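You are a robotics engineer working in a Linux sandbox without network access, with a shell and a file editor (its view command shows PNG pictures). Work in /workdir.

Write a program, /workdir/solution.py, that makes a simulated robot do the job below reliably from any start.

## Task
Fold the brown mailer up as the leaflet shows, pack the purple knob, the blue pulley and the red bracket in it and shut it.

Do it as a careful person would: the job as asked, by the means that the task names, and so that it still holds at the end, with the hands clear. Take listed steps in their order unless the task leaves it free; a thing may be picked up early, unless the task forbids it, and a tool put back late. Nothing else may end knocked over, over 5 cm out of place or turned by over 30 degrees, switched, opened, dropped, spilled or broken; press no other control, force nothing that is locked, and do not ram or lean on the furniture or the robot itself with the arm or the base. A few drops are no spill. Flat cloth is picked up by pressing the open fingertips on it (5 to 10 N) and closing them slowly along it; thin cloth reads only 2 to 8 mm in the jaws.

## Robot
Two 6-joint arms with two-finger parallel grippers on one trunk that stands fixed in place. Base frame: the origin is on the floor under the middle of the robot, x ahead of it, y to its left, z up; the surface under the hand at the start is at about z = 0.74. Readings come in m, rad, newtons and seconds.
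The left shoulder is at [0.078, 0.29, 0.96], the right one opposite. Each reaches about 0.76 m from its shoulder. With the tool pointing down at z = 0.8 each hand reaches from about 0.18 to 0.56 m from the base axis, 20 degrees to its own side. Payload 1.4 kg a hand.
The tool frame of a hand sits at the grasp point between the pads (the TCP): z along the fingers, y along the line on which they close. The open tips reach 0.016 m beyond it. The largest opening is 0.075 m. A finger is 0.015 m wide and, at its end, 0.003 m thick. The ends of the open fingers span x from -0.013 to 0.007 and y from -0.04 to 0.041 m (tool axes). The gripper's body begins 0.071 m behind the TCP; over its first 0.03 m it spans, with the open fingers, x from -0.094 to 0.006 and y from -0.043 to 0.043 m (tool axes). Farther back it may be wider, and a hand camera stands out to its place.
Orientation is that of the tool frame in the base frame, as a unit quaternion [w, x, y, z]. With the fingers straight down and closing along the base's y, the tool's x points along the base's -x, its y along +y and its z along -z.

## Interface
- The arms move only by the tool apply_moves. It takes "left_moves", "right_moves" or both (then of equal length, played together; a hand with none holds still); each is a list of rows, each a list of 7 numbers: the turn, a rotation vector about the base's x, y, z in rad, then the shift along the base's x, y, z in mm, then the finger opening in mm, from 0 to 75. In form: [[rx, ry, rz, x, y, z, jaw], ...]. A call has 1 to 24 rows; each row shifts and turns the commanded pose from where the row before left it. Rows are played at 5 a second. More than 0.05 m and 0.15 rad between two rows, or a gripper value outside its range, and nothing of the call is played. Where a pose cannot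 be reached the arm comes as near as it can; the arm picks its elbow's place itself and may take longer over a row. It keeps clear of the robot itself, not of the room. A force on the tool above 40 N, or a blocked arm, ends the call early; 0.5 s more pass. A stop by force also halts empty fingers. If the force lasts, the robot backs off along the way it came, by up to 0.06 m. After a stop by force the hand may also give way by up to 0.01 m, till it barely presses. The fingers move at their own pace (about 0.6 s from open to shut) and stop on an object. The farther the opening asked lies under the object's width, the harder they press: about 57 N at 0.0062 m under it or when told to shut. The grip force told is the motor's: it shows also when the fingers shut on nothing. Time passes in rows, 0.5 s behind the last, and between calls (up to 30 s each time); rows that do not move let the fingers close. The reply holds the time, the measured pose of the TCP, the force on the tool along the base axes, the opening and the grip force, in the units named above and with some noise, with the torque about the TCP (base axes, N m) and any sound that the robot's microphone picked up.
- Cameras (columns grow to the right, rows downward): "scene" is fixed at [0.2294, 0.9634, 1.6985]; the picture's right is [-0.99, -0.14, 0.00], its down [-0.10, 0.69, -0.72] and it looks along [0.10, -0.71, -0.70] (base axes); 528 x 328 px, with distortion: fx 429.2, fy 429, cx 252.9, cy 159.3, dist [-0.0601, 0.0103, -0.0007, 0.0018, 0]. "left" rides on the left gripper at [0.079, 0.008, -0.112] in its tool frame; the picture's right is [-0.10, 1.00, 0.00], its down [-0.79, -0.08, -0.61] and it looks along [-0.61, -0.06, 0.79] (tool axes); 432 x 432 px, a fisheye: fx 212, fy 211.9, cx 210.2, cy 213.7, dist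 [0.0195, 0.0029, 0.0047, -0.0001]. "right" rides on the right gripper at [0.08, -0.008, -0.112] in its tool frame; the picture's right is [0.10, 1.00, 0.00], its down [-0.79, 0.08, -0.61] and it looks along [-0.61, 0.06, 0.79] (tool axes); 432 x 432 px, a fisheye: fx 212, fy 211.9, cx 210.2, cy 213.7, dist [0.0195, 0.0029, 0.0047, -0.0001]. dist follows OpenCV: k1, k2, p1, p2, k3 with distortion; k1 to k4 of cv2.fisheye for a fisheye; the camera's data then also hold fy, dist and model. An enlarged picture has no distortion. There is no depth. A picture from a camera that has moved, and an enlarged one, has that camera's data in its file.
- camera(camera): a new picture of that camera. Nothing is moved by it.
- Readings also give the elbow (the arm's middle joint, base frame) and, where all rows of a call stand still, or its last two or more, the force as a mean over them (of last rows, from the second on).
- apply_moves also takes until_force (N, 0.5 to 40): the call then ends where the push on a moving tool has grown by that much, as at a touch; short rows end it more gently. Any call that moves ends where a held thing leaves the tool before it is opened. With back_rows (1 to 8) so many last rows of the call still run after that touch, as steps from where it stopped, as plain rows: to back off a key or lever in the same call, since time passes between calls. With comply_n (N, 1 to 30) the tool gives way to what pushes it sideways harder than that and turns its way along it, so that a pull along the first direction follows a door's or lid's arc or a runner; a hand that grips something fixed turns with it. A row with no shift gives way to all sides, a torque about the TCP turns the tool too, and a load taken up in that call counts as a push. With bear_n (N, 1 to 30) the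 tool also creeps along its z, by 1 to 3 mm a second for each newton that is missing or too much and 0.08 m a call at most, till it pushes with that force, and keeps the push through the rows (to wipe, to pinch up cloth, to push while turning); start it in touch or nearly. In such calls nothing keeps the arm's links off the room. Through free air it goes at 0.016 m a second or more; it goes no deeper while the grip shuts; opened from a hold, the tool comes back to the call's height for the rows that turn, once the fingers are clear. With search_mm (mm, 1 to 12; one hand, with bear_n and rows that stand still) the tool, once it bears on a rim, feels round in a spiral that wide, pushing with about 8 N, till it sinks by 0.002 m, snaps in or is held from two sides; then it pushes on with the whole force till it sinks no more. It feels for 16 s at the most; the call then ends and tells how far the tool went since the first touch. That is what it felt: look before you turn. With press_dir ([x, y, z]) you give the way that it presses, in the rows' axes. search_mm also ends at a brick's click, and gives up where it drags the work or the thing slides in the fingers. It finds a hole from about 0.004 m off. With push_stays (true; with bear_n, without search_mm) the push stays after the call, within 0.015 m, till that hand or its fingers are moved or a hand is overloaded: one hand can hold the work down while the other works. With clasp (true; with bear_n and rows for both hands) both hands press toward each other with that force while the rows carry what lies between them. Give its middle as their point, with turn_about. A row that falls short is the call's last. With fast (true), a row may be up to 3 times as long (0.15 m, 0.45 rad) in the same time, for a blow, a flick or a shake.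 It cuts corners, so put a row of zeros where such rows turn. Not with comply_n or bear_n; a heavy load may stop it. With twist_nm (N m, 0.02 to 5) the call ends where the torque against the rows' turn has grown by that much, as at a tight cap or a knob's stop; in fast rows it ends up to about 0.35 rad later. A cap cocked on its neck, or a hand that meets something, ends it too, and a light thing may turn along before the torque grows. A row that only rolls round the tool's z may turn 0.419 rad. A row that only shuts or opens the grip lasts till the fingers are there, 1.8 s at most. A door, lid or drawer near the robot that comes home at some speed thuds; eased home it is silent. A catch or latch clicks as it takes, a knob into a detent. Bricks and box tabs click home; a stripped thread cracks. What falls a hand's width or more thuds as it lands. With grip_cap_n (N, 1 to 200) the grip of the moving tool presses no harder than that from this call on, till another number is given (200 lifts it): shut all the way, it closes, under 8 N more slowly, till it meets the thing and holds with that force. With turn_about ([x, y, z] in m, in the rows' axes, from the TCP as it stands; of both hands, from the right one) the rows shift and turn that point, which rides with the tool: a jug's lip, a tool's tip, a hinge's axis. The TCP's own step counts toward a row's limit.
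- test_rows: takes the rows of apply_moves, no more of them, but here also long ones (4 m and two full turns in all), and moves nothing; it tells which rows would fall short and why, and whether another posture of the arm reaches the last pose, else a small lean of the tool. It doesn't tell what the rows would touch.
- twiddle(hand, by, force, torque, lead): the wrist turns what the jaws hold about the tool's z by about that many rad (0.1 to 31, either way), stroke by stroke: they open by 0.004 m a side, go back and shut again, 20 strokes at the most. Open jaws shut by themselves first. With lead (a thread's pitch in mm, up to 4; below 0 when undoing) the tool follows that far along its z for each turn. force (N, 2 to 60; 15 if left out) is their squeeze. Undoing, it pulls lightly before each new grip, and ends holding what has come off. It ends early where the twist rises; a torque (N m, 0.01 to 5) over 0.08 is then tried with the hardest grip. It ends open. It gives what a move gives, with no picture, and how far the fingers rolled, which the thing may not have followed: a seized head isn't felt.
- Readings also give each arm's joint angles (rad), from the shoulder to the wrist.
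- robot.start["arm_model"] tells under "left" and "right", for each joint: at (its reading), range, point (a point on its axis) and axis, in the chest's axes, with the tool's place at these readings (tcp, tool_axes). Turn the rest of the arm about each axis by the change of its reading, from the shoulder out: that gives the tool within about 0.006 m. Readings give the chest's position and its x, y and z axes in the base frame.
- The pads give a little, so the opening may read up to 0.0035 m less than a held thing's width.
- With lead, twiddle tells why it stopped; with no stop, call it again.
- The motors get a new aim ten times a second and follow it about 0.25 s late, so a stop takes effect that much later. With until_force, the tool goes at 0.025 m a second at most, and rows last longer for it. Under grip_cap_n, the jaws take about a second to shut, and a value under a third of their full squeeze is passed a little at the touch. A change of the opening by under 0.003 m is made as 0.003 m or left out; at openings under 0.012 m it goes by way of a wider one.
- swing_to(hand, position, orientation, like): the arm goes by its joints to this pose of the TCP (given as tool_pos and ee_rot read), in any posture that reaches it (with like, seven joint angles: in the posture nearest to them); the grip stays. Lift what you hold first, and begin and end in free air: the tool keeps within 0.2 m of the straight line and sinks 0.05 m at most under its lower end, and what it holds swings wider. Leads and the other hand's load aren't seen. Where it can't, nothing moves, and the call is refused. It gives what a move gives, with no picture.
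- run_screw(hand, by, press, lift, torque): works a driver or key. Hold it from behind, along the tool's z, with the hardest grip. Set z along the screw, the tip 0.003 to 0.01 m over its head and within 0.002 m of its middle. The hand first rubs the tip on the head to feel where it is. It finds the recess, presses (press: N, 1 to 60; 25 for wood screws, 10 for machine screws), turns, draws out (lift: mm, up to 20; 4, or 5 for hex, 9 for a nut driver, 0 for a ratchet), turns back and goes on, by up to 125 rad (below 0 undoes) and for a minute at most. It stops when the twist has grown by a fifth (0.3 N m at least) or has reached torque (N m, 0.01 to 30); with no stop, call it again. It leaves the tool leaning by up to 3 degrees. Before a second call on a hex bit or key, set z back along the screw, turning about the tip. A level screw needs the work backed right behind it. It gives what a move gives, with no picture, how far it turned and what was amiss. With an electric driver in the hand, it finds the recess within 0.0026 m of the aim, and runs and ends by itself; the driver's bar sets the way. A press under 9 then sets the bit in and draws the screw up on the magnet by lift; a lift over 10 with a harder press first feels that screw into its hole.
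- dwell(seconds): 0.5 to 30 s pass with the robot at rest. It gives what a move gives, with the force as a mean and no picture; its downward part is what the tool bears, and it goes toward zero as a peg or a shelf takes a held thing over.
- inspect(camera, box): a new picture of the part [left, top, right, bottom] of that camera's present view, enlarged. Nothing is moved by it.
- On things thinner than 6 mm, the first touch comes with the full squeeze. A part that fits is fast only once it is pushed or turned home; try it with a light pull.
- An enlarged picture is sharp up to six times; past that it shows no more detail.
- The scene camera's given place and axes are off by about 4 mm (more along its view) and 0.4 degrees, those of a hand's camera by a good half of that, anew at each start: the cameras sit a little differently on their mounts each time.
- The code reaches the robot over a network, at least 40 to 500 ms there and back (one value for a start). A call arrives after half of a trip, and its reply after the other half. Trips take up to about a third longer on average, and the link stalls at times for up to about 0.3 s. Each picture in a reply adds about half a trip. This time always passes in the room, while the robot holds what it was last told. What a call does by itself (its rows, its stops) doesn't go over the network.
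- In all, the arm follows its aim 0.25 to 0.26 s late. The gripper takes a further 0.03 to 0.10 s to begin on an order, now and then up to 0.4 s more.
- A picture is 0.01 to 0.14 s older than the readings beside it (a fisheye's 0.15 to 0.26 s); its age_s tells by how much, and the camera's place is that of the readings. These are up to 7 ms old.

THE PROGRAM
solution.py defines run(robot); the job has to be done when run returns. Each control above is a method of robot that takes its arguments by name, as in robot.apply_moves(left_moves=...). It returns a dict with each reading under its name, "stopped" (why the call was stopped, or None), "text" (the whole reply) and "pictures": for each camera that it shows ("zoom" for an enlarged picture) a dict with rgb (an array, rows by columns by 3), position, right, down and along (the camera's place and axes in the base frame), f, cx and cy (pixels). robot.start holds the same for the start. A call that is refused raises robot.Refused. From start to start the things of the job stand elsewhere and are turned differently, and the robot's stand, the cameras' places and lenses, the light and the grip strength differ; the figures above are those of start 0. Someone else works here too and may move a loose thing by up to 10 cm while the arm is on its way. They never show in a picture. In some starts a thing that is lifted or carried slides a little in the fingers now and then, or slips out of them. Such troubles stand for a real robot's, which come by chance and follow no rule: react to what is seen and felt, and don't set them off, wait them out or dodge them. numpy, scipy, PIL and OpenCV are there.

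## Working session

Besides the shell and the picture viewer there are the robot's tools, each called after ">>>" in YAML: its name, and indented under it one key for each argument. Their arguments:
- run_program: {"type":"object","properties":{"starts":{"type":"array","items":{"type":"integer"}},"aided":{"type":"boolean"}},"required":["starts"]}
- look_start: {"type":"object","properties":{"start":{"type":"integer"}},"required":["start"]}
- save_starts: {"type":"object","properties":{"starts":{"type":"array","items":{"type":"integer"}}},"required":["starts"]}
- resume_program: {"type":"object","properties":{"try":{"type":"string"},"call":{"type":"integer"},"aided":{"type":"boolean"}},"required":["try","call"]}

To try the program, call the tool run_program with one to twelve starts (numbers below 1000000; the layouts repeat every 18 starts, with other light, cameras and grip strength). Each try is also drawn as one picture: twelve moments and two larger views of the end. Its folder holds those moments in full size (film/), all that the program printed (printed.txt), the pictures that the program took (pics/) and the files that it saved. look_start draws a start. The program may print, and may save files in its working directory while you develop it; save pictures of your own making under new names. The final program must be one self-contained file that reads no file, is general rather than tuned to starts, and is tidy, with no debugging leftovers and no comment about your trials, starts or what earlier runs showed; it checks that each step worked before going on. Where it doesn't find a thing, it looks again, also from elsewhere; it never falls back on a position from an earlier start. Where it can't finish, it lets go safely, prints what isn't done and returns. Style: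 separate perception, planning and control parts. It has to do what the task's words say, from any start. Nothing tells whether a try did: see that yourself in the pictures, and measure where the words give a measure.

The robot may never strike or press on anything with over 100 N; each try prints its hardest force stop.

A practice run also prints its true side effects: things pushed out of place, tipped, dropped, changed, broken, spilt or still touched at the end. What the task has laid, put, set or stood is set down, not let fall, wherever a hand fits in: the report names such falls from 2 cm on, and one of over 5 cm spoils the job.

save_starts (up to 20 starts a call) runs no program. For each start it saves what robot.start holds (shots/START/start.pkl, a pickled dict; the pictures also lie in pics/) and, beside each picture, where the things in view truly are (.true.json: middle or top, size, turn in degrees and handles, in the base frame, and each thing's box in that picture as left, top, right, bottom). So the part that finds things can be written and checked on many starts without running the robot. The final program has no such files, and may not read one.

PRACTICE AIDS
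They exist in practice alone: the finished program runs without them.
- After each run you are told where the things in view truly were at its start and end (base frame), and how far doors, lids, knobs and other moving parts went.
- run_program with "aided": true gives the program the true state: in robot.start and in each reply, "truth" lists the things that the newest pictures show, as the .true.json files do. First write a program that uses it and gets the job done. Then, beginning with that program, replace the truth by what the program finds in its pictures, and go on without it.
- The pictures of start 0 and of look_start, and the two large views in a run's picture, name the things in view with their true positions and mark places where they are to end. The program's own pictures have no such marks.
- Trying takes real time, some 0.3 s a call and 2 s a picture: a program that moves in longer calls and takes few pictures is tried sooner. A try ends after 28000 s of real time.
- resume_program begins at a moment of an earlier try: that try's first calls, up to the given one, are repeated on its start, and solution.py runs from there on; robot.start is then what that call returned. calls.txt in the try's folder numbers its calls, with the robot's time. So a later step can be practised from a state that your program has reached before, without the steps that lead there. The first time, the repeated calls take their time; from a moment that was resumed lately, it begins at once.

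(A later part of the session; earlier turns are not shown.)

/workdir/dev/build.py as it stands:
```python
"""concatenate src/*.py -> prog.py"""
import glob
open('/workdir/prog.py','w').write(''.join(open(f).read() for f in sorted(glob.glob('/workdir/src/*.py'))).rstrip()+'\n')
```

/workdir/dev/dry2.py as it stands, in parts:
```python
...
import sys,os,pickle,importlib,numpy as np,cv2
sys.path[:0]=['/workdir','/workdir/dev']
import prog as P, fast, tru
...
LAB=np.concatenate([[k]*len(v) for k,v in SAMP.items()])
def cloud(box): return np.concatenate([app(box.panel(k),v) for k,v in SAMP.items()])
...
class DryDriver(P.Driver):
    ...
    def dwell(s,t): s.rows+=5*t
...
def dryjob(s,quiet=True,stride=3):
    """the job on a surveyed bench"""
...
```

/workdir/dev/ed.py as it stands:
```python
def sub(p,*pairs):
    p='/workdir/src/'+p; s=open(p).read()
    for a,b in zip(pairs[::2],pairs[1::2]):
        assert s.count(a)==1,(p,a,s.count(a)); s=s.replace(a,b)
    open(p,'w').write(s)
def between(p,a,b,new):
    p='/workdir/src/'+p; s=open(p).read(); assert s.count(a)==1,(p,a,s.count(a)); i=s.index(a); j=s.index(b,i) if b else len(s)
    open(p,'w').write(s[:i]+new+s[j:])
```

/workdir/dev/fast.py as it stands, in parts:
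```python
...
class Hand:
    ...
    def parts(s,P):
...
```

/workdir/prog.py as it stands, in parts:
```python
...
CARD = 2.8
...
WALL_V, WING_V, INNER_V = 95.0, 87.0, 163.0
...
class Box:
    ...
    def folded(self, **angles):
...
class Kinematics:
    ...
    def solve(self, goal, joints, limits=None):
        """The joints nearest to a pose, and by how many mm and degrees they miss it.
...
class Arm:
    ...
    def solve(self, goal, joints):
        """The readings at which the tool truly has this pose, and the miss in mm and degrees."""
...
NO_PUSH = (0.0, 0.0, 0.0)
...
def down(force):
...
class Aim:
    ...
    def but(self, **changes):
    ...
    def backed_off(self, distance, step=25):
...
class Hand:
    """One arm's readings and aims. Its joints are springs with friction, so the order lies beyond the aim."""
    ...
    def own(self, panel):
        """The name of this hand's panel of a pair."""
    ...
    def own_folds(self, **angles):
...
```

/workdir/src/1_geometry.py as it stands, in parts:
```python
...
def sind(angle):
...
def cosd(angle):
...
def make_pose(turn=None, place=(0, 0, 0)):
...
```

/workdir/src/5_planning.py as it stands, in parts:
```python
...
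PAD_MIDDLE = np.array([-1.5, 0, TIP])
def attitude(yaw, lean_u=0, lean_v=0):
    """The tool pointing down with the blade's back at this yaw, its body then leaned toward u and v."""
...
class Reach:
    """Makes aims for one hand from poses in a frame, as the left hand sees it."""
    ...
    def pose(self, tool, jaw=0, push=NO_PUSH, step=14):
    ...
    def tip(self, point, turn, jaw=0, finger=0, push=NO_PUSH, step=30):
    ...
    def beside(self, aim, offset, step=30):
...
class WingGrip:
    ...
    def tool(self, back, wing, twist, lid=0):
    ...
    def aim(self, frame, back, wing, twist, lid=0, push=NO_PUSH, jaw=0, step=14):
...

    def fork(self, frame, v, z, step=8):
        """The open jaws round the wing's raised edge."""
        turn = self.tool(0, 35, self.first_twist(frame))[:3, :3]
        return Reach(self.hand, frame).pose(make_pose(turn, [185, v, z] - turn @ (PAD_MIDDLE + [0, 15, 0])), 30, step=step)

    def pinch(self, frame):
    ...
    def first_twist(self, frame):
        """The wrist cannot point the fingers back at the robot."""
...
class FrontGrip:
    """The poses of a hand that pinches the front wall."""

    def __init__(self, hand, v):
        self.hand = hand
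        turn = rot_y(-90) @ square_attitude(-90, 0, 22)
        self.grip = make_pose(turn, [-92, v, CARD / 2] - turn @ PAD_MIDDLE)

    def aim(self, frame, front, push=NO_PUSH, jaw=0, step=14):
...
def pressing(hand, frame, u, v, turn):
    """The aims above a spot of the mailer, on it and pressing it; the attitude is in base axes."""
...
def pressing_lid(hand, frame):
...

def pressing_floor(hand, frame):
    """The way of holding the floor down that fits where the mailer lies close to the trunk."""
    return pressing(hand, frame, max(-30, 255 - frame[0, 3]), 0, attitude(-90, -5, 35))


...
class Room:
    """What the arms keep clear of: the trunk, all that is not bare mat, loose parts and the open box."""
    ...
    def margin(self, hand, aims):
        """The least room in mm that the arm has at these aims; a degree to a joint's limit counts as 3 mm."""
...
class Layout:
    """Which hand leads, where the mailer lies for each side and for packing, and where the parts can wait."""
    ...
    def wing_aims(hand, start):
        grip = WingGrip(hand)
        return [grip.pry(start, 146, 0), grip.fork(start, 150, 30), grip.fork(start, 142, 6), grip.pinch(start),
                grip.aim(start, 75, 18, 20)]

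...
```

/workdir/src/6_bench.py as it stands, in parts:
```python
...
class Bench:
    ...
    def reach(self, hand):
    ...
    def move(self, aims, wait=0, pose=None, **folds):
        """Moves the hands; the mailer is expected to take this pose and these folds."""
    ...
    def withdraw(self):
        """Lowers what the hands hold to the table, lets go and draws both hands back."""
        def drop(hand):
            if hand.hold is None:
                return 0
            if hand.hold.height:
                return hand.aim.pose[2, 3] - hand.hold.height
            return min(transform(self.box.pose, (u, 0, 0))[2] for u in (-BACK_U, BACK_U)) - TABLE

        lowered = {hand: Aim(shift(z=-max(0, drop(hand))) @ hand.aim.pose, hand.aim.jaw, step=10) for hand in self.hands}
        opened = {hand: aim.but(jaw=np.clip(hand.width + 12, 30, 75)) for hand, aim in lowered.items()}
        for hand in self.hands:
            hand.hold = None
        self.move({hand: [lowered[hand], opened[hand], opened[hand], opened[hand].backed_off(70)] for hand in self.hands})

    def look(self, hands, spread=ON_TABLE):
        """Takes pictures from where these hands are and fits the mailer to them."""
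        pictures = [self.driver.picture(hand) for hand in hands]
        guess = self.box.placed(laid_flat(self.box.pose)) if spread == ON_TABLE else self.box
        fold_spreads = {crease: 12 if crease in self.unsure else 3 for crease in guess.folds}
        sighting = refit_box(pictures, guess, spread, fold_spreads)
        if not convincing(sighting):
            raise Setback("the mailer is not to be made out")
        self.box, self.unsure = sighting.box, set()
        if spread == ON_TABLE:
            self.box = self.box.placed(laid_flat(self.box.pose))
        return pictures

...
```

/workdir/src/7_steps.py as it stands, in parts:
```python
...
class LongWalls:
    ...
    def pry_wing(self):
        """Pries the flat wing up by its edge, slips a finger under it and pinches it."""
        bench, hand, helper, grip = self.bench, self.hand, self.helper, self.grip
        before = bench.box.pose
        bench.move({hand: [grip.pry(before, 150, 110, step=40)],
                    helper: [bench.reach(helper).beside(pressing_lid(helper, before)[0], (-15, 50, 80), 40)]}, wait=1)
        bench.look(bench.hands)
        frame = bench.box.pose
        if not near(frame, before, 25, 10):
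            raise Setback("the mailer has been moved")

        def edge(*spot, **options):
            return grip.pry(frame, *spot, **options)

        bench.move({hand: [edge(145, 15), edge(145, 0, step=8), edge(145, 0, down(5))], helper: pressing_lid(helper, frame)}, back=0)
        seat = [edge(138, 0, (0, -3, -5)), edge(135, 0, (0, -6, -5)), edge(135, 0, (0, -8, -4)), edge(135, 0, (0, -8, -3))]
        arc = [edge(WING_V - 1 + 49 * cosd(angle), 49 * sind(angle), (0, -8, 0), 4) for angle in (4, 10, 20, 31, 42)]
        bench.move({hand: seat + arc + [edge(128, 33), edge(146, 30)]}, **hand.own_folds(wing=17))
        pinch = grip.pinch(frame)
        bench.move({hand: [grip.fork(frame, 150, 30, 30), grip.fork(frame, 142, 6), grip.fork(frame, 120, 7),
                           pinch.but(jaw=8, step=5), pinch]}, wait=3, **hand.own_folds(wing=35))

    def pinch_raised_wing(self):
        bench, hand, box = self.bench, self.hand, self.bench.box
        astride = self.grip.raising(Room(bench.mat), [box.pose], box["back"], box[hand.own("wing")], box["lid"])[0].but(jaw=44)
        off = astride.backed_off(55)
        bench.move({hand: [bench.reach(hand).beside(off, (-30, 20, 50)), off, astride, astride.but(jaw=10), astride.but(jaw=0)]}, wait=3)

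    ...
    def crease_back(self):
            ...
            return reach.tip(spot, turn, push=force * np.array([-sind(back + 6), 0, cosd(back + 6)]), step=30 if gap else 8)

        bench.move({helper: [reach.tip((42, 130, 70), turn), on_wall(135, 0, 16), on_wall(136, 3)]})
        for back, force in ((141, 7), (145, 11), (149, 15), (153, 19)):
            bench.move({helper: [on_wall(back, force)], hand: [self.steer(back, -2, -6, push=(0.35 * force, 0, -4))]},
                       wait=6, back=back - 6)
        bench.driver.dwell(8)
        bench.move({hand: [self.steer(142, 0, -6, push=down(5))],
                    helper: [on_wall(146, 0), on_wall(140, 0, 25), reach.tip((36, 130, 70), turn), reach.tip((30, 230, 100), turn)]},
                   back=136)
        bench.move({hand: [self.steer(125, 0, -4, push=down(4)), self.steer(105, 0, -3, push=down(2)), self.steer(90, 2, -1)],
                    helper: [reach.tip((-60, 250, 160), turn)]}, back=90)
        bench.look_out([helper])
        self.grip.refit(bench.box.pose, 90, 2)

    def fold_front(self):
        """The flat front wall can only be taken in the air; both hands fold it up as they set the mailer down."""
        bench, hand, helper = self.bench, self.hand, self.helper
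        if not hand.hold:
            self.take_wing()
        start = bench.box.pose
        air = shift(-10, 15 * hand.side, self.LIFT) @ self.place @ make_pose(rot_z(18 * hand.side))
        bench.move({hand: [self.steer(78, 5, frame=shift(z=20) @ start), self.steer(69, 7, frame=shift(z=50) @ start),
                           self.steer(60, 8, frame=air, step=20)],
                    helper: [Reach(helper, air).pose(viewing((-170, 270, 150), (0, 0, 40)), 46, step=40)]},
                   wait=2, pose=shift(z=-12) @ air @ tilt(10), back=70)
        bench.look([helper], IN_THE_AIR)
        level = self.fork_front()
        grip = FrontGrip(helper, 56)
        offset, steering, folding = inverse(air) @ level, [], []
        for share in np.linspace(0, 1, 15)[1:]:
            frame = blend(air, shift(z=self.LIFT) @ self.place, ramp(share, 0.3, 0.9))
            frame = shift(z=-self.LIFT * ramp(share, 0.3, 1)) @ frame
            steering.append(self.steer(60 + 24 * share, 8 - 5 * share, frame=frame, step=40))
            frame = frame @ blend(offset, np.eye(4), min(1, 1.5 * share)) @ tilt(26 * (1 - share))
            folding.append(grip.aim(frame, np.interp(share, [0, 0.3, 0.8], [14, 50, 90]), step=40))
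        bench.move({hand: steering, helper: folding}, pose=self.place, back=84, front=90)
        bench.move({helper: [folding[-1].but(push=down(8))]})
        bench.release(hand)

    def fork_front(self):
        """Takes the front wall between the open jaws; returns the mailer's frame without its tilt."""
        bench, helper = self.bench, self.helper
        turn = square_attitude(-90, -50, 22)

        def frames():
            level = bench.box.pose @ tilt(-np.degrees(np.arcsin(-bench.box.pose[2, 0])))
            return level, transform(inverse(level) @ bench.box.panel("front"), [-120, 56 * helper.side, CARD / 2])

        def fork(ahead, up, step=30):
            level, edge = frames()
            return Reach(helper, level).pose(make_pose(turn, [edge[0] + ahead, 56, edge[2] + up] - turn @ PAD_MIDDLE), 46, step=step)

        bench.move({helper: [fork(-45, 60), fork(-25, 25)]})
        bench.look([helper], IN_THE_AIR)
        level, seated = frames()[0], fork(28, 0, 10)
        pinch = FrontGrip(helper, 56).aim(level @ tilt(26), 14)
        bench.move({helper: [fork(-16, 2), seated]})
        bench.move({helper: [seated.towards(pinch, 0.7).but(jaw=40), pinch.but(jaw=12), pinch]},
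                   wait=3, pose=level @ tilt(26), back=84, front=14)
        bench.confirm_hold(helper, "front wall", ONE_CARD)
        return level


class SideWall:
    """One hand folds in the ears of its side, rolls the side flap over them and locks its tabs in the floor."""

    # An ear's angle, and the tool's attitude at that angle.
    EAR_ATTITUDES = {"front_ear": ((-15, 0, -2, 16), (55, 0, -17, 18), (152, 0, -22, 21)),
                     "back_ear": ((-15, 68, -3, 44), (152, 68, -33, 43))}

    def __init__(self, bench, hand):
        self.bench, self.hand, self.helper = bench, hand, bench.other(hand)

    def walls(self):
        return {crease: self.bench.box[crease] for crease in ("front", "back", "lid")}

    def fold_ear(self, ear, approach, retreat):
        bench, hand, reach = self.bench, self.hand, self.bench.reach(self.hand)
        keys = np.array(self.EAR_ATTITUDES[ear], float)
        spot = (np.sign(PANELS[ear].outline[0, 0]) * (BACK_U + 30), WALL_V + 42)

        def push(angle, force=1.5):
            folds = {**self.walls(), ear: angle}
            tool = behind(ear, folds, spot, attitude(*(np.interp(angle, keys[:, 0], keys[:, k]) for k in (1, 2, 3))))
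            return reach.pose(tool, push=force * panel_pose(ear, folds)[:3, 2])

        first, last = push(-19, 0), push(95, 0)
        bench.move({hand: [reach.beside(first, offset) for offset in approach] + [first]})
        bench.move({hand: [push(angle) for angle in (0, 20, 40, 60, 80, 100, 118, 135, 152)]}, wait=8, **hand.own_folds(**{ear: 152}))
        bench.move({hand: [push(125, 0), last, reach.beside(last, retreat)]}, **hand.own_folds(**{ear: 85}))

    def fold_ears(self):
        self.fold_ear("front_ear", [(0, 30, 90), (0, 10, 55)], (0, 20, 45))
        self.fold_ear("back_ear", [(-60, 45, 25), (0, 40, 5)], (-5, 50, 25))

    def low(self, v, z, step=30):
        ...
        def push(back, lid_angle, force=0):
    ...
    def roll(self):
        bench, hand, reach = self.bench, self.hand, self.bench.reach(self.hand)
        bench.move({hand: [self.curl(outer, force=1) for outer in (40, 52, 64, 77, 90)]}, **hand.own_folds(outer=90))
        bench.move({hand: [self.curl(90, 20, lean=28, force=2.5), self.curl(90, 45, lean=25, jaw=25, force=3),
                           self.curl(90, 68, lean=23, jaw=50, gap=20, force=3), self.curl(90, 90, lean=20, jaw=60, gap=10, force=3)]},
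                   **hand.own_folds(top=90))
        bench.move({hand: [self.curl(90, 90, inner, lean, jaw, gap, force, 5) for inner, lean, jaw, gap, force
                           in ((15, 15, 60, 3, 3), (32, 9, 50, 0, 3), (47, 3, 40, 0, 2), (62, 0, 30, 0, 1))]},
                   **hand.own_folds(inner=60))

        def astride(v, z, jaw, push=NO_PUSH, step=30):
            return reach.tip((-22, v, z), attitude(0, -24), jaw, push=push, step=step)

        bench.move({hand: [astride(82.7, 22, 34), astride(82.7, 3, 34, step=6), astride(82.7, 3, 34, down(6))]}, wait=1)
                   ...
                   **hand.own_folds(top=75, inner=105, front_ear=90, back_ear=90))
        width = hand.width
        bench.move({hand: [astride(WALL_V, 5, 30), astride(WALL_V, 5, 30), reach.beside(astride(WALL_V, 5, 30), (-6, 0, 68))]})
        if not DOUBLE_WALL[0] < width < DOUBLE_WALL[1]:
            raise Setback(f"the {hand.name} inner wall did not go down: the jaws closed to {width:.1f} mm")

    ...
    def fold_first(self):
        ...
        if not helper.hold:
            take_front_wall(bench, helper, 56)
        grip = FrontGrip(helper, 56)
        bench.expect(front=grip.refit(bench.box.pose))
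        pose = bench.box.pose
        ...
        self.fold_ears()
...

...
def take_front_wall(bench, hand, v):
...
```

View /workdir/view/a.png

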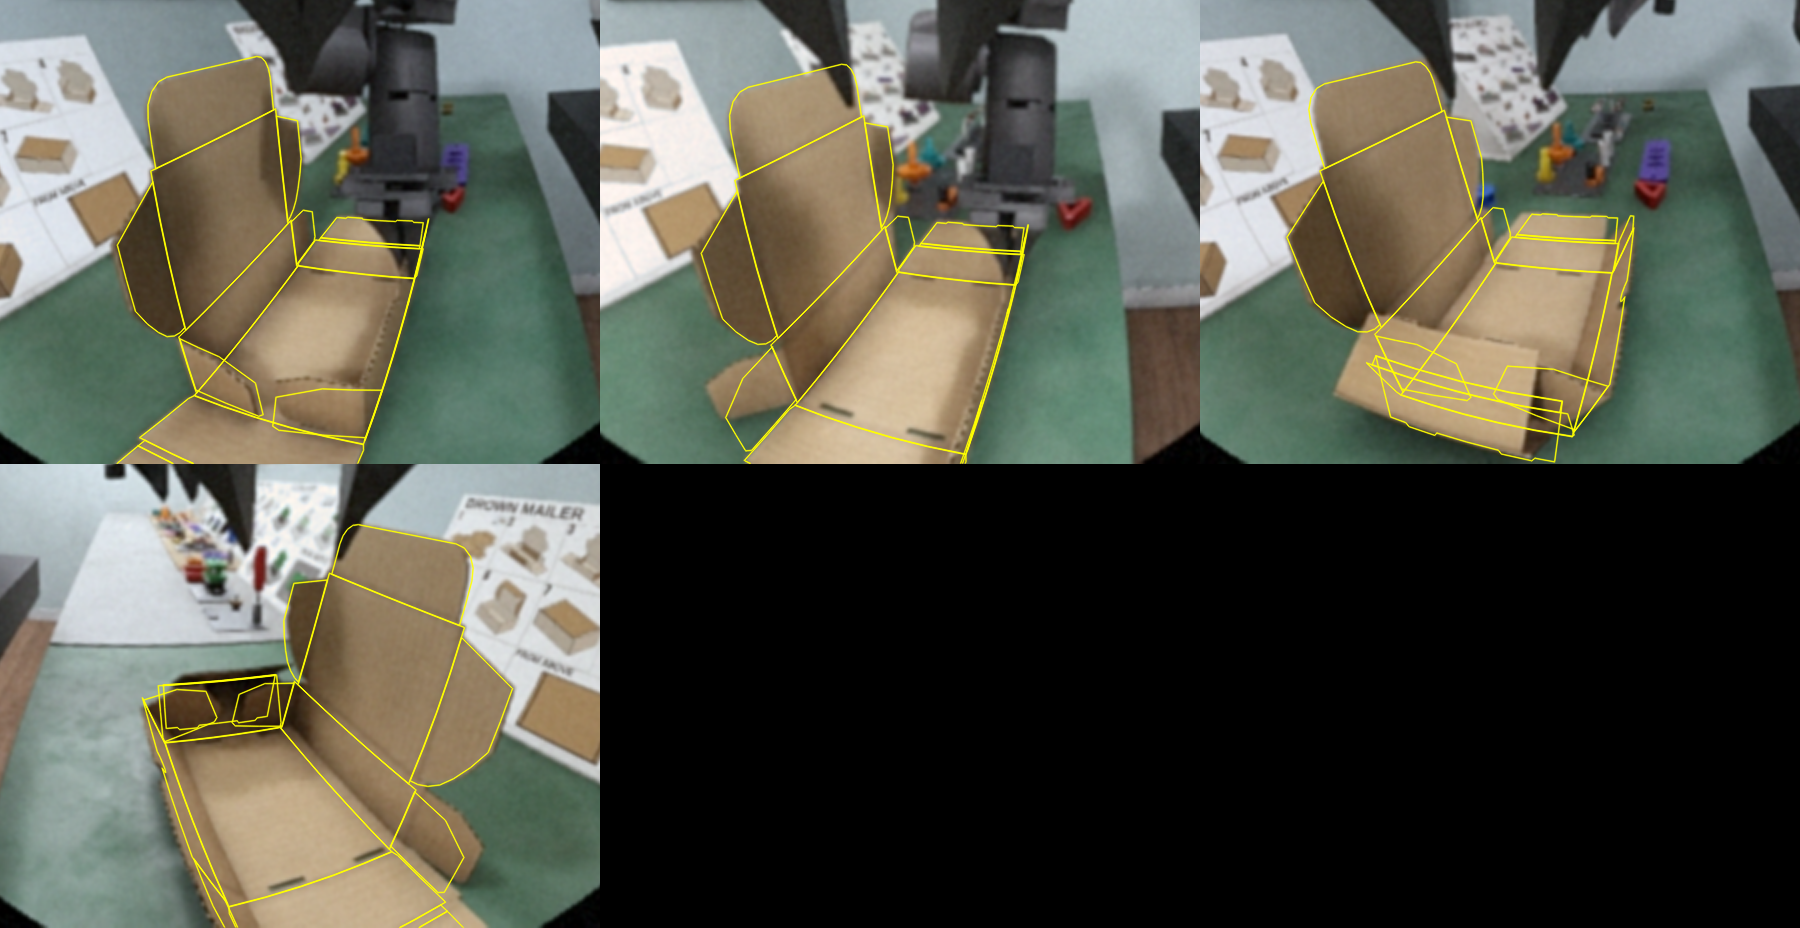

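```bash
cd /workdir
cat > /tmp/e.py <<'EOF'
import sys; sys.path.insert(0,'/workdir/dev')
from ed import *
sub('5_planning.py',
'''    def fork(self, frame, v, z, step=8):
        """The open jaws round the wing's raised edge."""
        turn = self.tool(0, 35, self.first_twist(frame))[:3, :3]
        return Reach(self.hand, frame).pose(make_pose(turn, [185, v, z] - turn @ (PAD_MIDDLE + [0, 15, 0])), 30, step=step)
''','''    def fork(self, frame, v, z, push=NO_PUSH, step=8):
        """The open jaws round the wing's raised edge; the place is that of the lower fingertip."""
        turn = self.tool(0, 35, self.first_twist(frame))[:3, :3]
        return Reach(self.hand, frame).pose(make_pose(turn, [185, v, z] - turn @ (PAD_MIDDLE + [0, 25, 0])), 50, push, step)
''',
'grip.fork(start, 142, 6), grip.pinch','grip.fork(start, 143, 2), grip.pinch',
'''    def __init__(self, hand, v):
        self.hand = hand
''','''    SPOT = 70

    def __init__(self, hand, v=SPOT):
        self.hand = hand
''',
'''def pressing_floor(hand, frame):
    """The way of holding the floor down that fits where the mailer lies close to the trunk."""
    return pressing(hand, frame, max(-30, 255 - frame[0, 3]), 0, attitude(-90, -5, 35))
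''','''def pressing_floor(hand, frame):
    """The way of holding the floor down that fits between the trunk and the rising lid."""
    return pressing(hand, frame, max(-30, 255 - frame[0, 3]), HV, attitude(HY, HU, HL))
''')
between('7_steps.py','        bench.move({hand: [edge(145, 15)','    def pinch_raised_wing','''        holding = pressing_lid(helper, frame)
        bench.move({hand: [edge(145, 15), edge(145, 0, step=8), edge(145, 0, down(5))], helper: holding}, back=0)
        if bench.box[hand.own("wing")] < 9:
            seat = [edge(138, 0, (0, -3, -5)), edge(135, 0, (0, -6, -5)), edge(135, 0, (0, -9, -4)), edge(135, 0, (0, -9.5, -3))]
            arc = [edge(WING_V - 1 + 49 * cosd(angle), 49 * sind(angle), (0, -9.5, 0), 4) for angle in (4, 10, 20, 31, 42)]
            aims = seat + arc + [edge(128, 33), edge(146, 30)]
            bench.move({hand: aims, helper: [holding[-1].but(push=holding[-1].push - 0.4 * aim.push * (1, 1, 0)) for aim in aims]},
                       **hand.own_folds(wing=17))
        pinch = grip.pinch(frame)
        bench.move({hand: [edge(148, 25), grip.fork(frame, 152, 25, step=30), grip.fork(frame, 144, 2), grip.fork(frame, 143, 2, down(2)),
                           grip.fork(frame, 130, 2, (0, -3, -1), 5), grip.fork(frame, 119, 7, (0, -2, 0), 5),
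                           pinch.but(jaw=8, step=5), pinch]}, wait=3, **hand.own_folds(wing=35))

''')
sub('7_steps.py',
'grip = FrontGrip(helper, 56)\n        offset','grip = FrontGrip(helper)\n        offset',
'[-120, 56 * helper.side, CARD / 2]','[-120, FrontGrip.SPOT * helper.side, CARD / 2]',
'''            return Reach(helper, level).pose(make_pose(turn, [edge[0] + ahead, 56, edge[2] + up] - turn @ PAD_MIDDLE), 46, step=step)
''','''            tip = [edge[0] + ahead, FrontGrip.SPOT, edge[2] + up]
            return Reach(helper, level).pose(make_pose(turn, tip - turn @ PAD_MIDDLE), 46, step=step)
''',
'pinch = FrontGrip(helper, 56).aim','pinch = FrontGrip(helper).aim',
'''            take_front_wall(bench, helper, 56)
        grip = FrontGrip(helper, 56)
''','''            take_front_wall(bench, helper, FrontGrip.SPOT)
        grip = FrontGrip(helper)
''',
'''reach.tip((30, 230, 100), turn)]},
                   back=136)
''','''reach.tip((30, 230, 100), turn)]},
                   back=136, lid=-3, back_ear=-24, back_ear_r=-24)
''',
'''    EAR_ATTITUDES = {"front_ear": ((-15, 0, -2, 16), (55, 0, -17, 18), (152, 0, -22, 21)),
                     "back_ear": ((-15, 68, -3, 44), (152, 68, -33, 43))}
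''','''    EAR_ATTITUDES = {"front_ear": ((-15, 0, -2, 16), (55, 0, -17, 18), (152, 0, -22, 21)),
                     "back_ear": ((-65, 68, 12, 42), (-15, 68, -3, 42), (152, 68, -33, 41))}
''',
'''    def fold_ear(self, ear, approach, retreat):
''','''    def fold_ear(self, ear, approach, retreat, farthest, seconds):
        """Folds an ear far over and holds it there, so that it springs back to a right angle."""
''',
'''        first, last = push(-19, 0), push(95, 0)
''','''        start = min(bench.box[hand.own(ear)], 0)
        first, last = push(start - 20, 0), push(100, 0)
''',
'''        bench.move({hand: [push(angle) for angle in (0, 20, 40, 60, 80, 100, 118, 135, 152)]}, wait=8, **hand.own_folds(**{ear: 152}))
        bench.move({hand: [push(125, 0), last, reach.beside(last, retreat)]}, **hand.own_folds(**{ear: 85}))
''','''        bench.move({hand: [push(angle) for angle in np.linspace(start, farthest, 10)]}, **hand.own_folds(**{ear: farthest}))
        bench.driver.dwell(seconds)
        bench.move({hand: [push(125, 0), last, reach.beside(last, retreat)]}, **hand.own_folds(**{ear: 90}))
''',
'(0, 20, 45))\n','(0, 20, 45), 152, 2)\n','(-5, 50, 25))\n','(-5, 50, 25), 160, 7)\n',
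'''        width = hand.width
''','''        width = hand.width
        bench.move({hand: [astride(WALL_V, 5, width + 1), astride(WALL_V, 3, width + 1, down(6))]}, wait=6)
''')
sub('6_bench.py','12 if crease in self.unsure else 3','12 if crease in self.unsure else 5',
'''        self.move({hand: [lowered[hand], opened[hand], opened[hand], opened[hand].backed_off(70)] for hand in self.hands})
''','''        for group in ([hand for hand in self.hands if hand not in holders], holders):
            if group:
                self.move({hand: [lowered[hand], opened[hand], opened[hand], opened[hand].backed_off(70)] for hand in group})
''',
'''        for hand in self.hands:
            hand.hold = None
        for group''','''        holders = [hand for hand in self.hands if hand.hold]
        for hand in holders:
            hand.hold = None
        for group''')
EOF
python3 /tmp/e.py && python3 dev/build.py && cat > /tmp/hs.py <<'EOF'
import sys; sys.path.insert(0,'/workdir/dev')
from dry2 import *
import itertools
from multiprocessing import Pool
P.HV,P.HY,P.HU,P.HL=0,-90,-5,35
S=[0,1,2,3,6,9,10,12,14,16,17]; J={}
for s in S:
    j=dryjob(s); b=j.bench; L=P.Layout(b.hands,b.mat,b.box.pose); J[s]=(b,L.follower,L.leader)
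def one(a):
    P.HV,P.HY,P.HU,P.HL=a; out=[]
    for s in S:
        b,h,l=J[s]; aims=P.pressing_floor(h,b.box.pose); q=h.arm.solve(aims[1].pose,np.radians([20,20,90,40,90,0]))[0]; T=h.arm.tool(q)
        H=fast.Hand(h.name,h.kinematics,q,T,0) if False else mk(h,q,T)
        Q=np.vstack([cloud(b.box.folded(back=bk,lid=6))[np.isin(LAB,['back','lid','tuck','wing','wing_r','back_ear','back_ear_r'])] for bk in (80,94)])
        c=min(d.min() for d in H.parts(Q).values()); pts=H.pts
        plat=np.hypot(np.maximum(pts[:,0]-160,0),np.maximum(pts[:,2]-850,0)).min()-25
        out.append((c,plat,H.margin()*3,P.Room(b.mat).margin(h,aims[:2])))
    out=np.array(out); return out.min(),a,out.min(0),[S[i] for i in out.argmin(0)]
EOF
grep -n "H=fast.Hand" dev/dry2.py | cut -c150-400
```

```text
d h.hold.thing in s.parts else jaw; H=fast.Hand(h.name,T,jaw); H.pts=pts=H.points(); HS.append(H); c=h.name[0]
```

```bash
cd /workdir && ls && wc -l src/* && cat src/1_geometry.py src/2_models.py
```

```text
__pycache__
dev
pics
prog.py
runs
shots
solution.py
src
start0
view
   132 src/1_geometry.py
   261 src/2_models.py
   317 src/3_perception.py
   218 src/4_control.py
   348 src/5_planning.py
   168 src/6_bench.py
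   538 src/7_steps.py
    93 src/9_job.py
  2075 total
"""Folds a flat mailer into a box, packs three parts in it and shuts it.

Lengths are in mm, angles in degrees and forces in N unless a name says otherwise.
The box frame has its origin under the middle of the floor; u points to the lid,
v to the left and z up. Work on one side is written for the left hand and is
mirrored for the right one.
"""
import itertools
import re
from collections import namedtuple
from dataclasses import dataclass, field, replace

import cv2
import numpy as np
from scipy.optimize import least_squares, minimize


class Setback(Exception):
    """A step did not do what it should have done."""


# ======================================================================================
# Geometry
# ======================================================================================

TABLE = 740.0
MIRROR = np.diag([1.0, -1.0, 1.0, 1.0])


def sind(angle):
    return np.sin(np.radians(angle))


def cosd(angle):
    return np.cos(np.radians(angle))


def unit(vectors):
    vectors = np.asarray(vectors, float)
    return vectors / np.maximum(np.linalg.norm(vectors, axis=-1, keepdims=True), 1e-12)


def rotation(vector):
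    """The matrix of a rotation vector in rad."""
    return cv2.Rodrigues(np.asarray(vector, float))[0]


def rotation_vector(matrix):
    return cv2.Rodrigues(np.ascontiguousarray(matrix[:3, :3]))[0].ravel()


def rot_x(angle):
    return rotation([np.radians(angle), 0, 0])


def rot_y(angle):
    return rotation([0, np.radians(angle), 0])


def rot_z(angle):
    return rotation([0, 0, np.radians(angle)])


def nearest_rotation(matrix):
    left, _, right = np.linalg.svd(matrix)
    return left @ right


def make_pose(turn=None, place=(0, 0, 0)):
    pose = np.eye(4)
    if turn is not None:
        pose[:3, :3] = turn
    pose[:3, 3] = place
    return pose


def shift(x=0, y=0, z=0):
    return make_pose(None, (x, y, z))


def small_motion(numbers):
    """The pose of three shifts followed by a rotation vector in degrees."""
    return make_pose(rotation(np.radians(numbers[3:6])), numbers[:3])


def inverse(pose):
    return make_pose(pose[:3, :3].T, -pose[:3, :3].T @ pose[:3, 3])


def transform(pose, points):
    return np.asarray(points, float) @ pose[:3, :3].T + pose[:3, 3]


def turn_about(point, axis, angle):
    turn = rotation(np.asarray(axis, float) * np.radians(angle))
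    return make_pose(turn, point - turn @ np.asarray(point, float))


def turn_between(start, end):
    """The rotation vector, in base axes, that leads from one pose to another."""
    return rotation_vector(end[:3, :3] @ start[:3, :3].T)


def blend(start, end, share):
    turn = rotation(share * turn_between(start, end)) @ start[:3, :3]
    return make_pose(turn, start[:3, 3] + share * (end[:3, 3] - start[:3, 3]))


def heading(pose):
    return np.degrees(np.arctan2(-pose[0, 1], pose[1, 1]))


def on_table(x, y, yaw=0):
    return make_pose(rot_z(yaw), (x, y, TABLE))


def laid_flat(pose):
    return on_table(pose[0, 3], pose[1, 3], heading(pose))


def near(pose, other, distance, angle):
    return np.linalg.norm((pose - other)[:3, 3]) < distance and np.degrees(np.linalg.norm(turn_between(pose, other))) < angle


def in_polygon(points, polygon):
    sides = np.roll(polygon, -1, 0) - polygon
    to = points[:, None, :2] - polygon
    spans = (to[..., 1] < 0) != (to[..., 1] < sides[:, 1])
    before = to[..., 0] < sides[:, 0] * to[..., 1] / np.where(sides[:, 1] == 0, 1e-9, sides[:, 1])
    return (spans & before).sum(1) % 2 == 1


# ======================================================================================
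# Models: the mailer, the parts, the hand and the arm
# ======================================================================================

CARD = 2.8
BACK_U, LID_U, TUCK_U = 61.5, 119.0, 238.6
WALL_V, WING_V, INNER_V = 95.0, 87.0, 163.0
WALL_HEIGHT = 61.0

Panel = namedtuple("Panel", "parent hinge axis outline")


def make_panels():
    """The blank's panels as they lie flat. Those on the right end in '_r'."""
    notch = [(-120 + 10.5 * sind(a), 10.5 * cosd(a)) for a in range(0, 181, 30)]
    corner = [(269 + 22 * sind(a), -60.7 - 22 * cosd(a)) for a in np.linspace(0, 90, 5)]
    tuck = [(TUCK_U, -82.7)] + corner
    ear = [(64.8, 95), (117.3, 95), (115.3, 127.8), (101.7, 152.5), (68.7, 152.5), (64.8, 148.5)]
    inner = [(58.7, 163), (56, 219), (44, 219), (42, 222.3), (22.7, 222.3), (21, 219)]
    wing = [(122, 87.3), (231.7, 87.3), (215, 136), (172.7, 136), (157.7, 128.5), (144.3, 120),
            (134.3, 112), (127.7, 103.5), (123.7, 95)]
    middle = {
        "floor": (None, (0, 0), (0, 0), [(-61.5, -98.2), (61.5, -98.2), (61.5, 98.2), (-61.5, 98.2)]),
        "front": ("floor", (-BACK_U, 0), (0, 1),
                  [(-61.5, -95.3), (-61.5, 95.3), (-120, 95.3)] + notch + [(-120, -95.3)]),
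        "back": ("floor", (BACK_U, 0), (0, -1), [(61.5, -95.3), (119.2, -95.3), (119.2, 95.3), (61.5, 95.3)]),
        "lid": ("back", (LID_U, 0), (0, -1), [(119.2, -87.3), (238.6, -87.3), (238.6, 87.3), (119.2, 87.3)]),
        "tuck": ("lid", (TUCK_U, 0), (0, -1), tuck + [(u, -v) for u, v in tuck[::-1]]),
    }
    left = {
        "back_ear": ("back", WALL_V, ear),
        "front_ear": ("front", WALL_V, [(-u - 0.3, v) for u, v in ear[::-1]]),
        "outer": ("floor", 98.3, [(-61.5, 98.2), (61.5, 98.2), (63, 103.5), (63, 156.4), (-63, 156.4), (-63, 103.5)]),
        "top": ("outer", 156.4, [(-58.7, 156.4), (58.7, 156.4), (58.7, 163), (-58.7, 163)]),
        "inner": ("top", INNER_V, inner + [(-u, v) for u, v in inner[::-1]]),
        "wing": ("lid", WING_V, wing),
    }
    table = dict(middle)
    for name, (parent, v, outline) in left.items():
        table[name] = (parent, (0, v), (1, 0), outline)
        table[name + "_r"] = (parent if parent in middle else parent + "_r", (0, -v), (-1, 0),
                              [(u, -w) for u, w in outline[::-1]])
    return {name: Panel(parent, np.array([*hinge, CARD / 2]), np.array([*axis, 0.0]), np.array(outline, float))
            for name, (parent, hinge, axis, outline) in table.items()}


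PANELS = make_panels()


def panel_pose(name, folds):
    """Where a panel's flat coordinates lie in the box frame when the creases have these angles."""
    panel = PANELS[name]
    if panel.parent is None:
        return np.eye(4)
    return panel_pose(panel.parent, folds) @ turn_about(panel.hinge, panel.axis, folds.get(name, 0))


def lineage(name):
    """The creases that move a panel."""
    return [] if PANELS[name].parent is None else [name] + lineage(PANELS[name].parent)


@dataclass
class Box:
    """The mailer's pose in the base frame and the angles of its creases."""
    pose: np.ndarray
    folds: dict = field(default_factory=dict)

    def __getitem__(self, crease):
        return self.folds.get(crease, 0.0)

    def panel(self, name):
        return self.pose @ panel_pose(name, self.folds)

    def folded(self, **angles):
        return Box(self.pose, {**self.folds, **angles})

    def placed(self, pose):
        return Box(pose, self.folds)


def prism(outline, low, high):
    return np.array([(x, y, z) for x, y in outline for z in (low, high)], float)


def disc(radius, low, high):
    return prism([(radius * cosd(a), radius * sind(a)) for a in range(0, 360, 20)], low, high)


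# hues: the part's range on a circle of 180; hull: its corners as it lies on the table;
# grip_yaws: the tool's turns about the part at which the jaws hold it well (None: any);
# widths: what the jaws may read on it; slot: its place in the box.
Part = namedtuple("Part", "name hues hull grip_yaws widths slot")
PART_HEIGHT, PART_RADIUS = 20.0, 30.0
PARTS = (
    Part("purple knob", (119, 148), np.vstack([disc(22, 0, 10), disc(9, 10, 20)]), None, (12, 49), (7, 0)),
    Part("blue pulley", (99, 118), disc(21, 0, 20), None, (30, 46), (-16, -39)),
    Part("red bracket", (168, 186), prism([(-31, -15), (31, -15), (0, 16)], 0, 20), (0, 180), (20, 46), (-14, 39)),
)

TIP = 16.0
TOOL_DOWN = np.diag([-1.0, 1.0, -1.0])


def make_finger():
    """Points on the faces of one finger in tool axes; y = 0 is its pad."""
    stations = [-41, -30, -20, -10, 0, 8, 16]
    depths = np.arange(16, -41, -2.0)
    backs = np.interp(depths, stations, [-70, -52, -42, -32, -23, -15, -7])
    thicknesses = np.interp(depths, stations, [22, 18, 13, 9, 5.5, 4, 2.5])
    return np.array([(x, y, z) for z, back, thickness in zip(depths, backs, thicknesses)
                     for x in np.linspace(back, 5, 6) for y in (0, thickness)])


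FINGER = make_finger()


def finger_points(jaw, finger=0):
    """Points of the finger on the tool's +y side (1), its -y side (-1) or of both (0)."""
    points = FINGER + [0, jaw / 2, 0]
    return np.concatenate([points * [1, side, 1] for side in ((finger,) if finger else (1, -1))])


def hand_points(jaw):
    """Points on the fingers, the gripper's body, the wrist and the camera in tool axes."""
    half = max(46, 36 + jaw / 2)
    body = prism(itertools.product((-96, -60, -26, 8), (-half, 0, half)), -96, -61)
    wrist = np.vstack([disc(32, low, low + 35)[::3] for low in (-145, -200)]) + [-44, 0, 0]
    camera = prism(itertools.product((66, 98), (-24, 24)), -138, -100)
    return np.vstack([finger_points(jaw)[::7], body, wrist, camera])


class Kinematics:
    """The six working joints of one arm, as its readings give them."""

    JOINTS = [0, 1, 3, 4, 5, 6]

    def __init__(self, model, chest):
        self.reference = np.array(model["at"])[self.JOINTS]
        self.limits = np.array(model["range"])[self.JOINTS]
        self.points = 1000 * np.array(model["point"])[self.JOINTS] + chest
        self.axes = unit(np.array(model["axis"])[self.JOINTS])
        self.tool = make_pose(nearest_rotation(np.array(model["tool_axes"]).T), 1000 * np.array(model["tcp"]) + chest)

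    def chain(self, joints):
        """The tool's pose, a point on each joint's axis and the axes."""
        turn, place = np.eye(3), np.zeros(3)
        points, axes = np.empty((6, 3)), np.empty((6, 3))
        for i, angle in enumerate(joints - self.reference):
            points[i], axes[i] = turn @ self.points[i] + place, turn @ self.axes[i]
            turn = turn @ rotation(self.axes[i] * angle)
            place = points[i] - turn @ self.points[i]
        return make_pose(turn, place) @ self.tool, points, axes

    def forward(self, joints):
        return self.chain(joints)[0]

    def tip_jacobian(self, joints):
        tool, points, axes = self.chain(joints)
        return np.cross(axes, transform(tool, [0, 0, TIP]) - points).T

    def solve(self, goal, joints, limits=None):
        """The joints nearest to a pose, and by how many mm and degrees they miss it.

        At a joint's limit the fingertip keeps its place and the turn gives way.
        """
        low, high = (self.limits if limits is None else limits).T
        joints = np.clip(joints, low, high)
        weights = np.array([1, 1, 1, 25, 25, 25.0])
        for _ in range(40):
            tool, points, axes = self.chain(joints)
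            tip = transform(tool, [0, 0, TIP])
            jacobian = np.hstack([np.cross(axes, tip - points), axes]).T * weights[:, None]
            error = np.r_[transform(goal, [0, 0, TIP]) - tip, turn_between(tool, goal)] * weights
            free = np.ones(6, bool)
            for _ in range(3):
                step, columns = np.zeros(6), jacobian[:, free]
                step[free] = np.linalg.solve(columns.T @ columns + 2 * np.eye(free.sum()), columns.T @ error)
                blocked = ((joints <= low) & (step < 0)) | ((joints >= high) & (step > 0))
                if not blocked.any():
                    break
                free &= ~blocked
            size = np.abs(step).max()
            if size < 2e-5:
                break
            joints = np.clip(joints + step * min(1, 0.25 / size), low, high)
        return joints, np.linalg.norm(error[:3]), np.degrees(np.linalg.norm(error[3:]) / 25)


class Arm:
    """Maps joint readings to where the tool and its camera truly are.

    The errors are joint offsets, a small motion of the shoulder and one of the camera on its
    mount; they are fitted to sightings of the camera's true pose. The wrist sags under gravity.
    """

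    ERROR_SPREAD = np.array([0.3, 0.3, 0.4, 4, 4, 4, 20, 20, 20, 0.6, 0.6, 1.5, 2, 2, 4, 0.3, 0.3, 0.4])
    SAG_PER_NM = np.radians([0, 0.05, 0.05, 0.6, 1.4, 0])
    LINK_MASSES = np.array([1.4, 1.0, 0.45, 0.4, 0.75])
    LIMIT_MARGIN = 0.05

    def __init__(self, kinematics, given_mount):
        self.kinematics = kinematics
        self.given_mount = given_mount
        self.sightings = []
        self._set_errors(np.zeros(18))

    def _set_errors(self, errors):
        shoulder = shift(*self.kinematics.points[0])
        self.errors = errors
        self.base = shoulder @ small_motion(errors[6:12]) @ inverse(shoulder)
        self.mount = self.given_mount @ small_motion(errors[12:])

    def _sag(self, joints):
        tool, points, axes = self.kinematics.chain(joints)
        centres = np.vstack([(points[1:4] + points[2:5]) / 2, points[4], transform(tool, [-40, 0, -110])])
        levers = centres[None] - points[:, None]
        torques = (levers[..., 0] * axes[:, None, 1] - levers[..., 1] * axes[:, None, 0]) * self.LINK_MASSES * 9.81e-3
        return self.SAG_PER_NM * np.triu(torques, -1).sum(1)

    def _offsets(self, joints):
        return np.radians(self.errors[:6]) + self._sag(joints)

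    def tool(self, joints):
        return self.base @ self.kinematics.forward(joints + self._offsets(joints))

    def camera(self, joints):
        return self.tool(joints) @ self.mount

    def solve(self, goal, joints):
        """The readings at which the tool truly has this pose, and the miss in mm and degrees."""
        for _ in range(2):
            offsets = self._offsets(joints)
            limits = self.kinematics.limits + offsets[:, None] + [self.LIMIT_MARGIN, -self.LIMIT_MARGIN]
            true_joints, miss, lean = self.kinematics.solve(inverse(self.base) @ goal, joints + offsets, limits)
            joints = true_joints - offsets
        return joints, miss, lean

    def learn(self, joints, camera_pose):
        """Adds a sighting and fits the errors anew; returns each sighting's remaining miss in mm."""
        self.sightings.append((joints + self._sag(joints), camera_pose))
        return self._fit()

    def forget_worst(self):
        del self.sightings[self._fit().argmax()]
        return self._fit()

    def _fit(self):
        def residuals(errors):
            self._set_errors(errors)
            misses = []
            for sagged, seen in self.sightings:
                tool, true = self.base @ self.kinematics.forward(sagged + np.radians(errors[:6])), seen @ inverse(self.mount)
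                misses.append(np.r_[true[:3, 3] - tool[:3, 3], np.degrees(turn_between(tool, true)) / 0.2])
            return np.r_[np.ravel(misses), errors / self.ERROR_SPREAD]

        best = least_squares(residuals, self.errors, x_scale=self.ERROR_SPREAD, loss="soft_l1", f_scale=2)
        self._set_errors(best.x)
        return np.linalg.norm(best.fun[:-18].reshape(-1, 6), axis=1)
```

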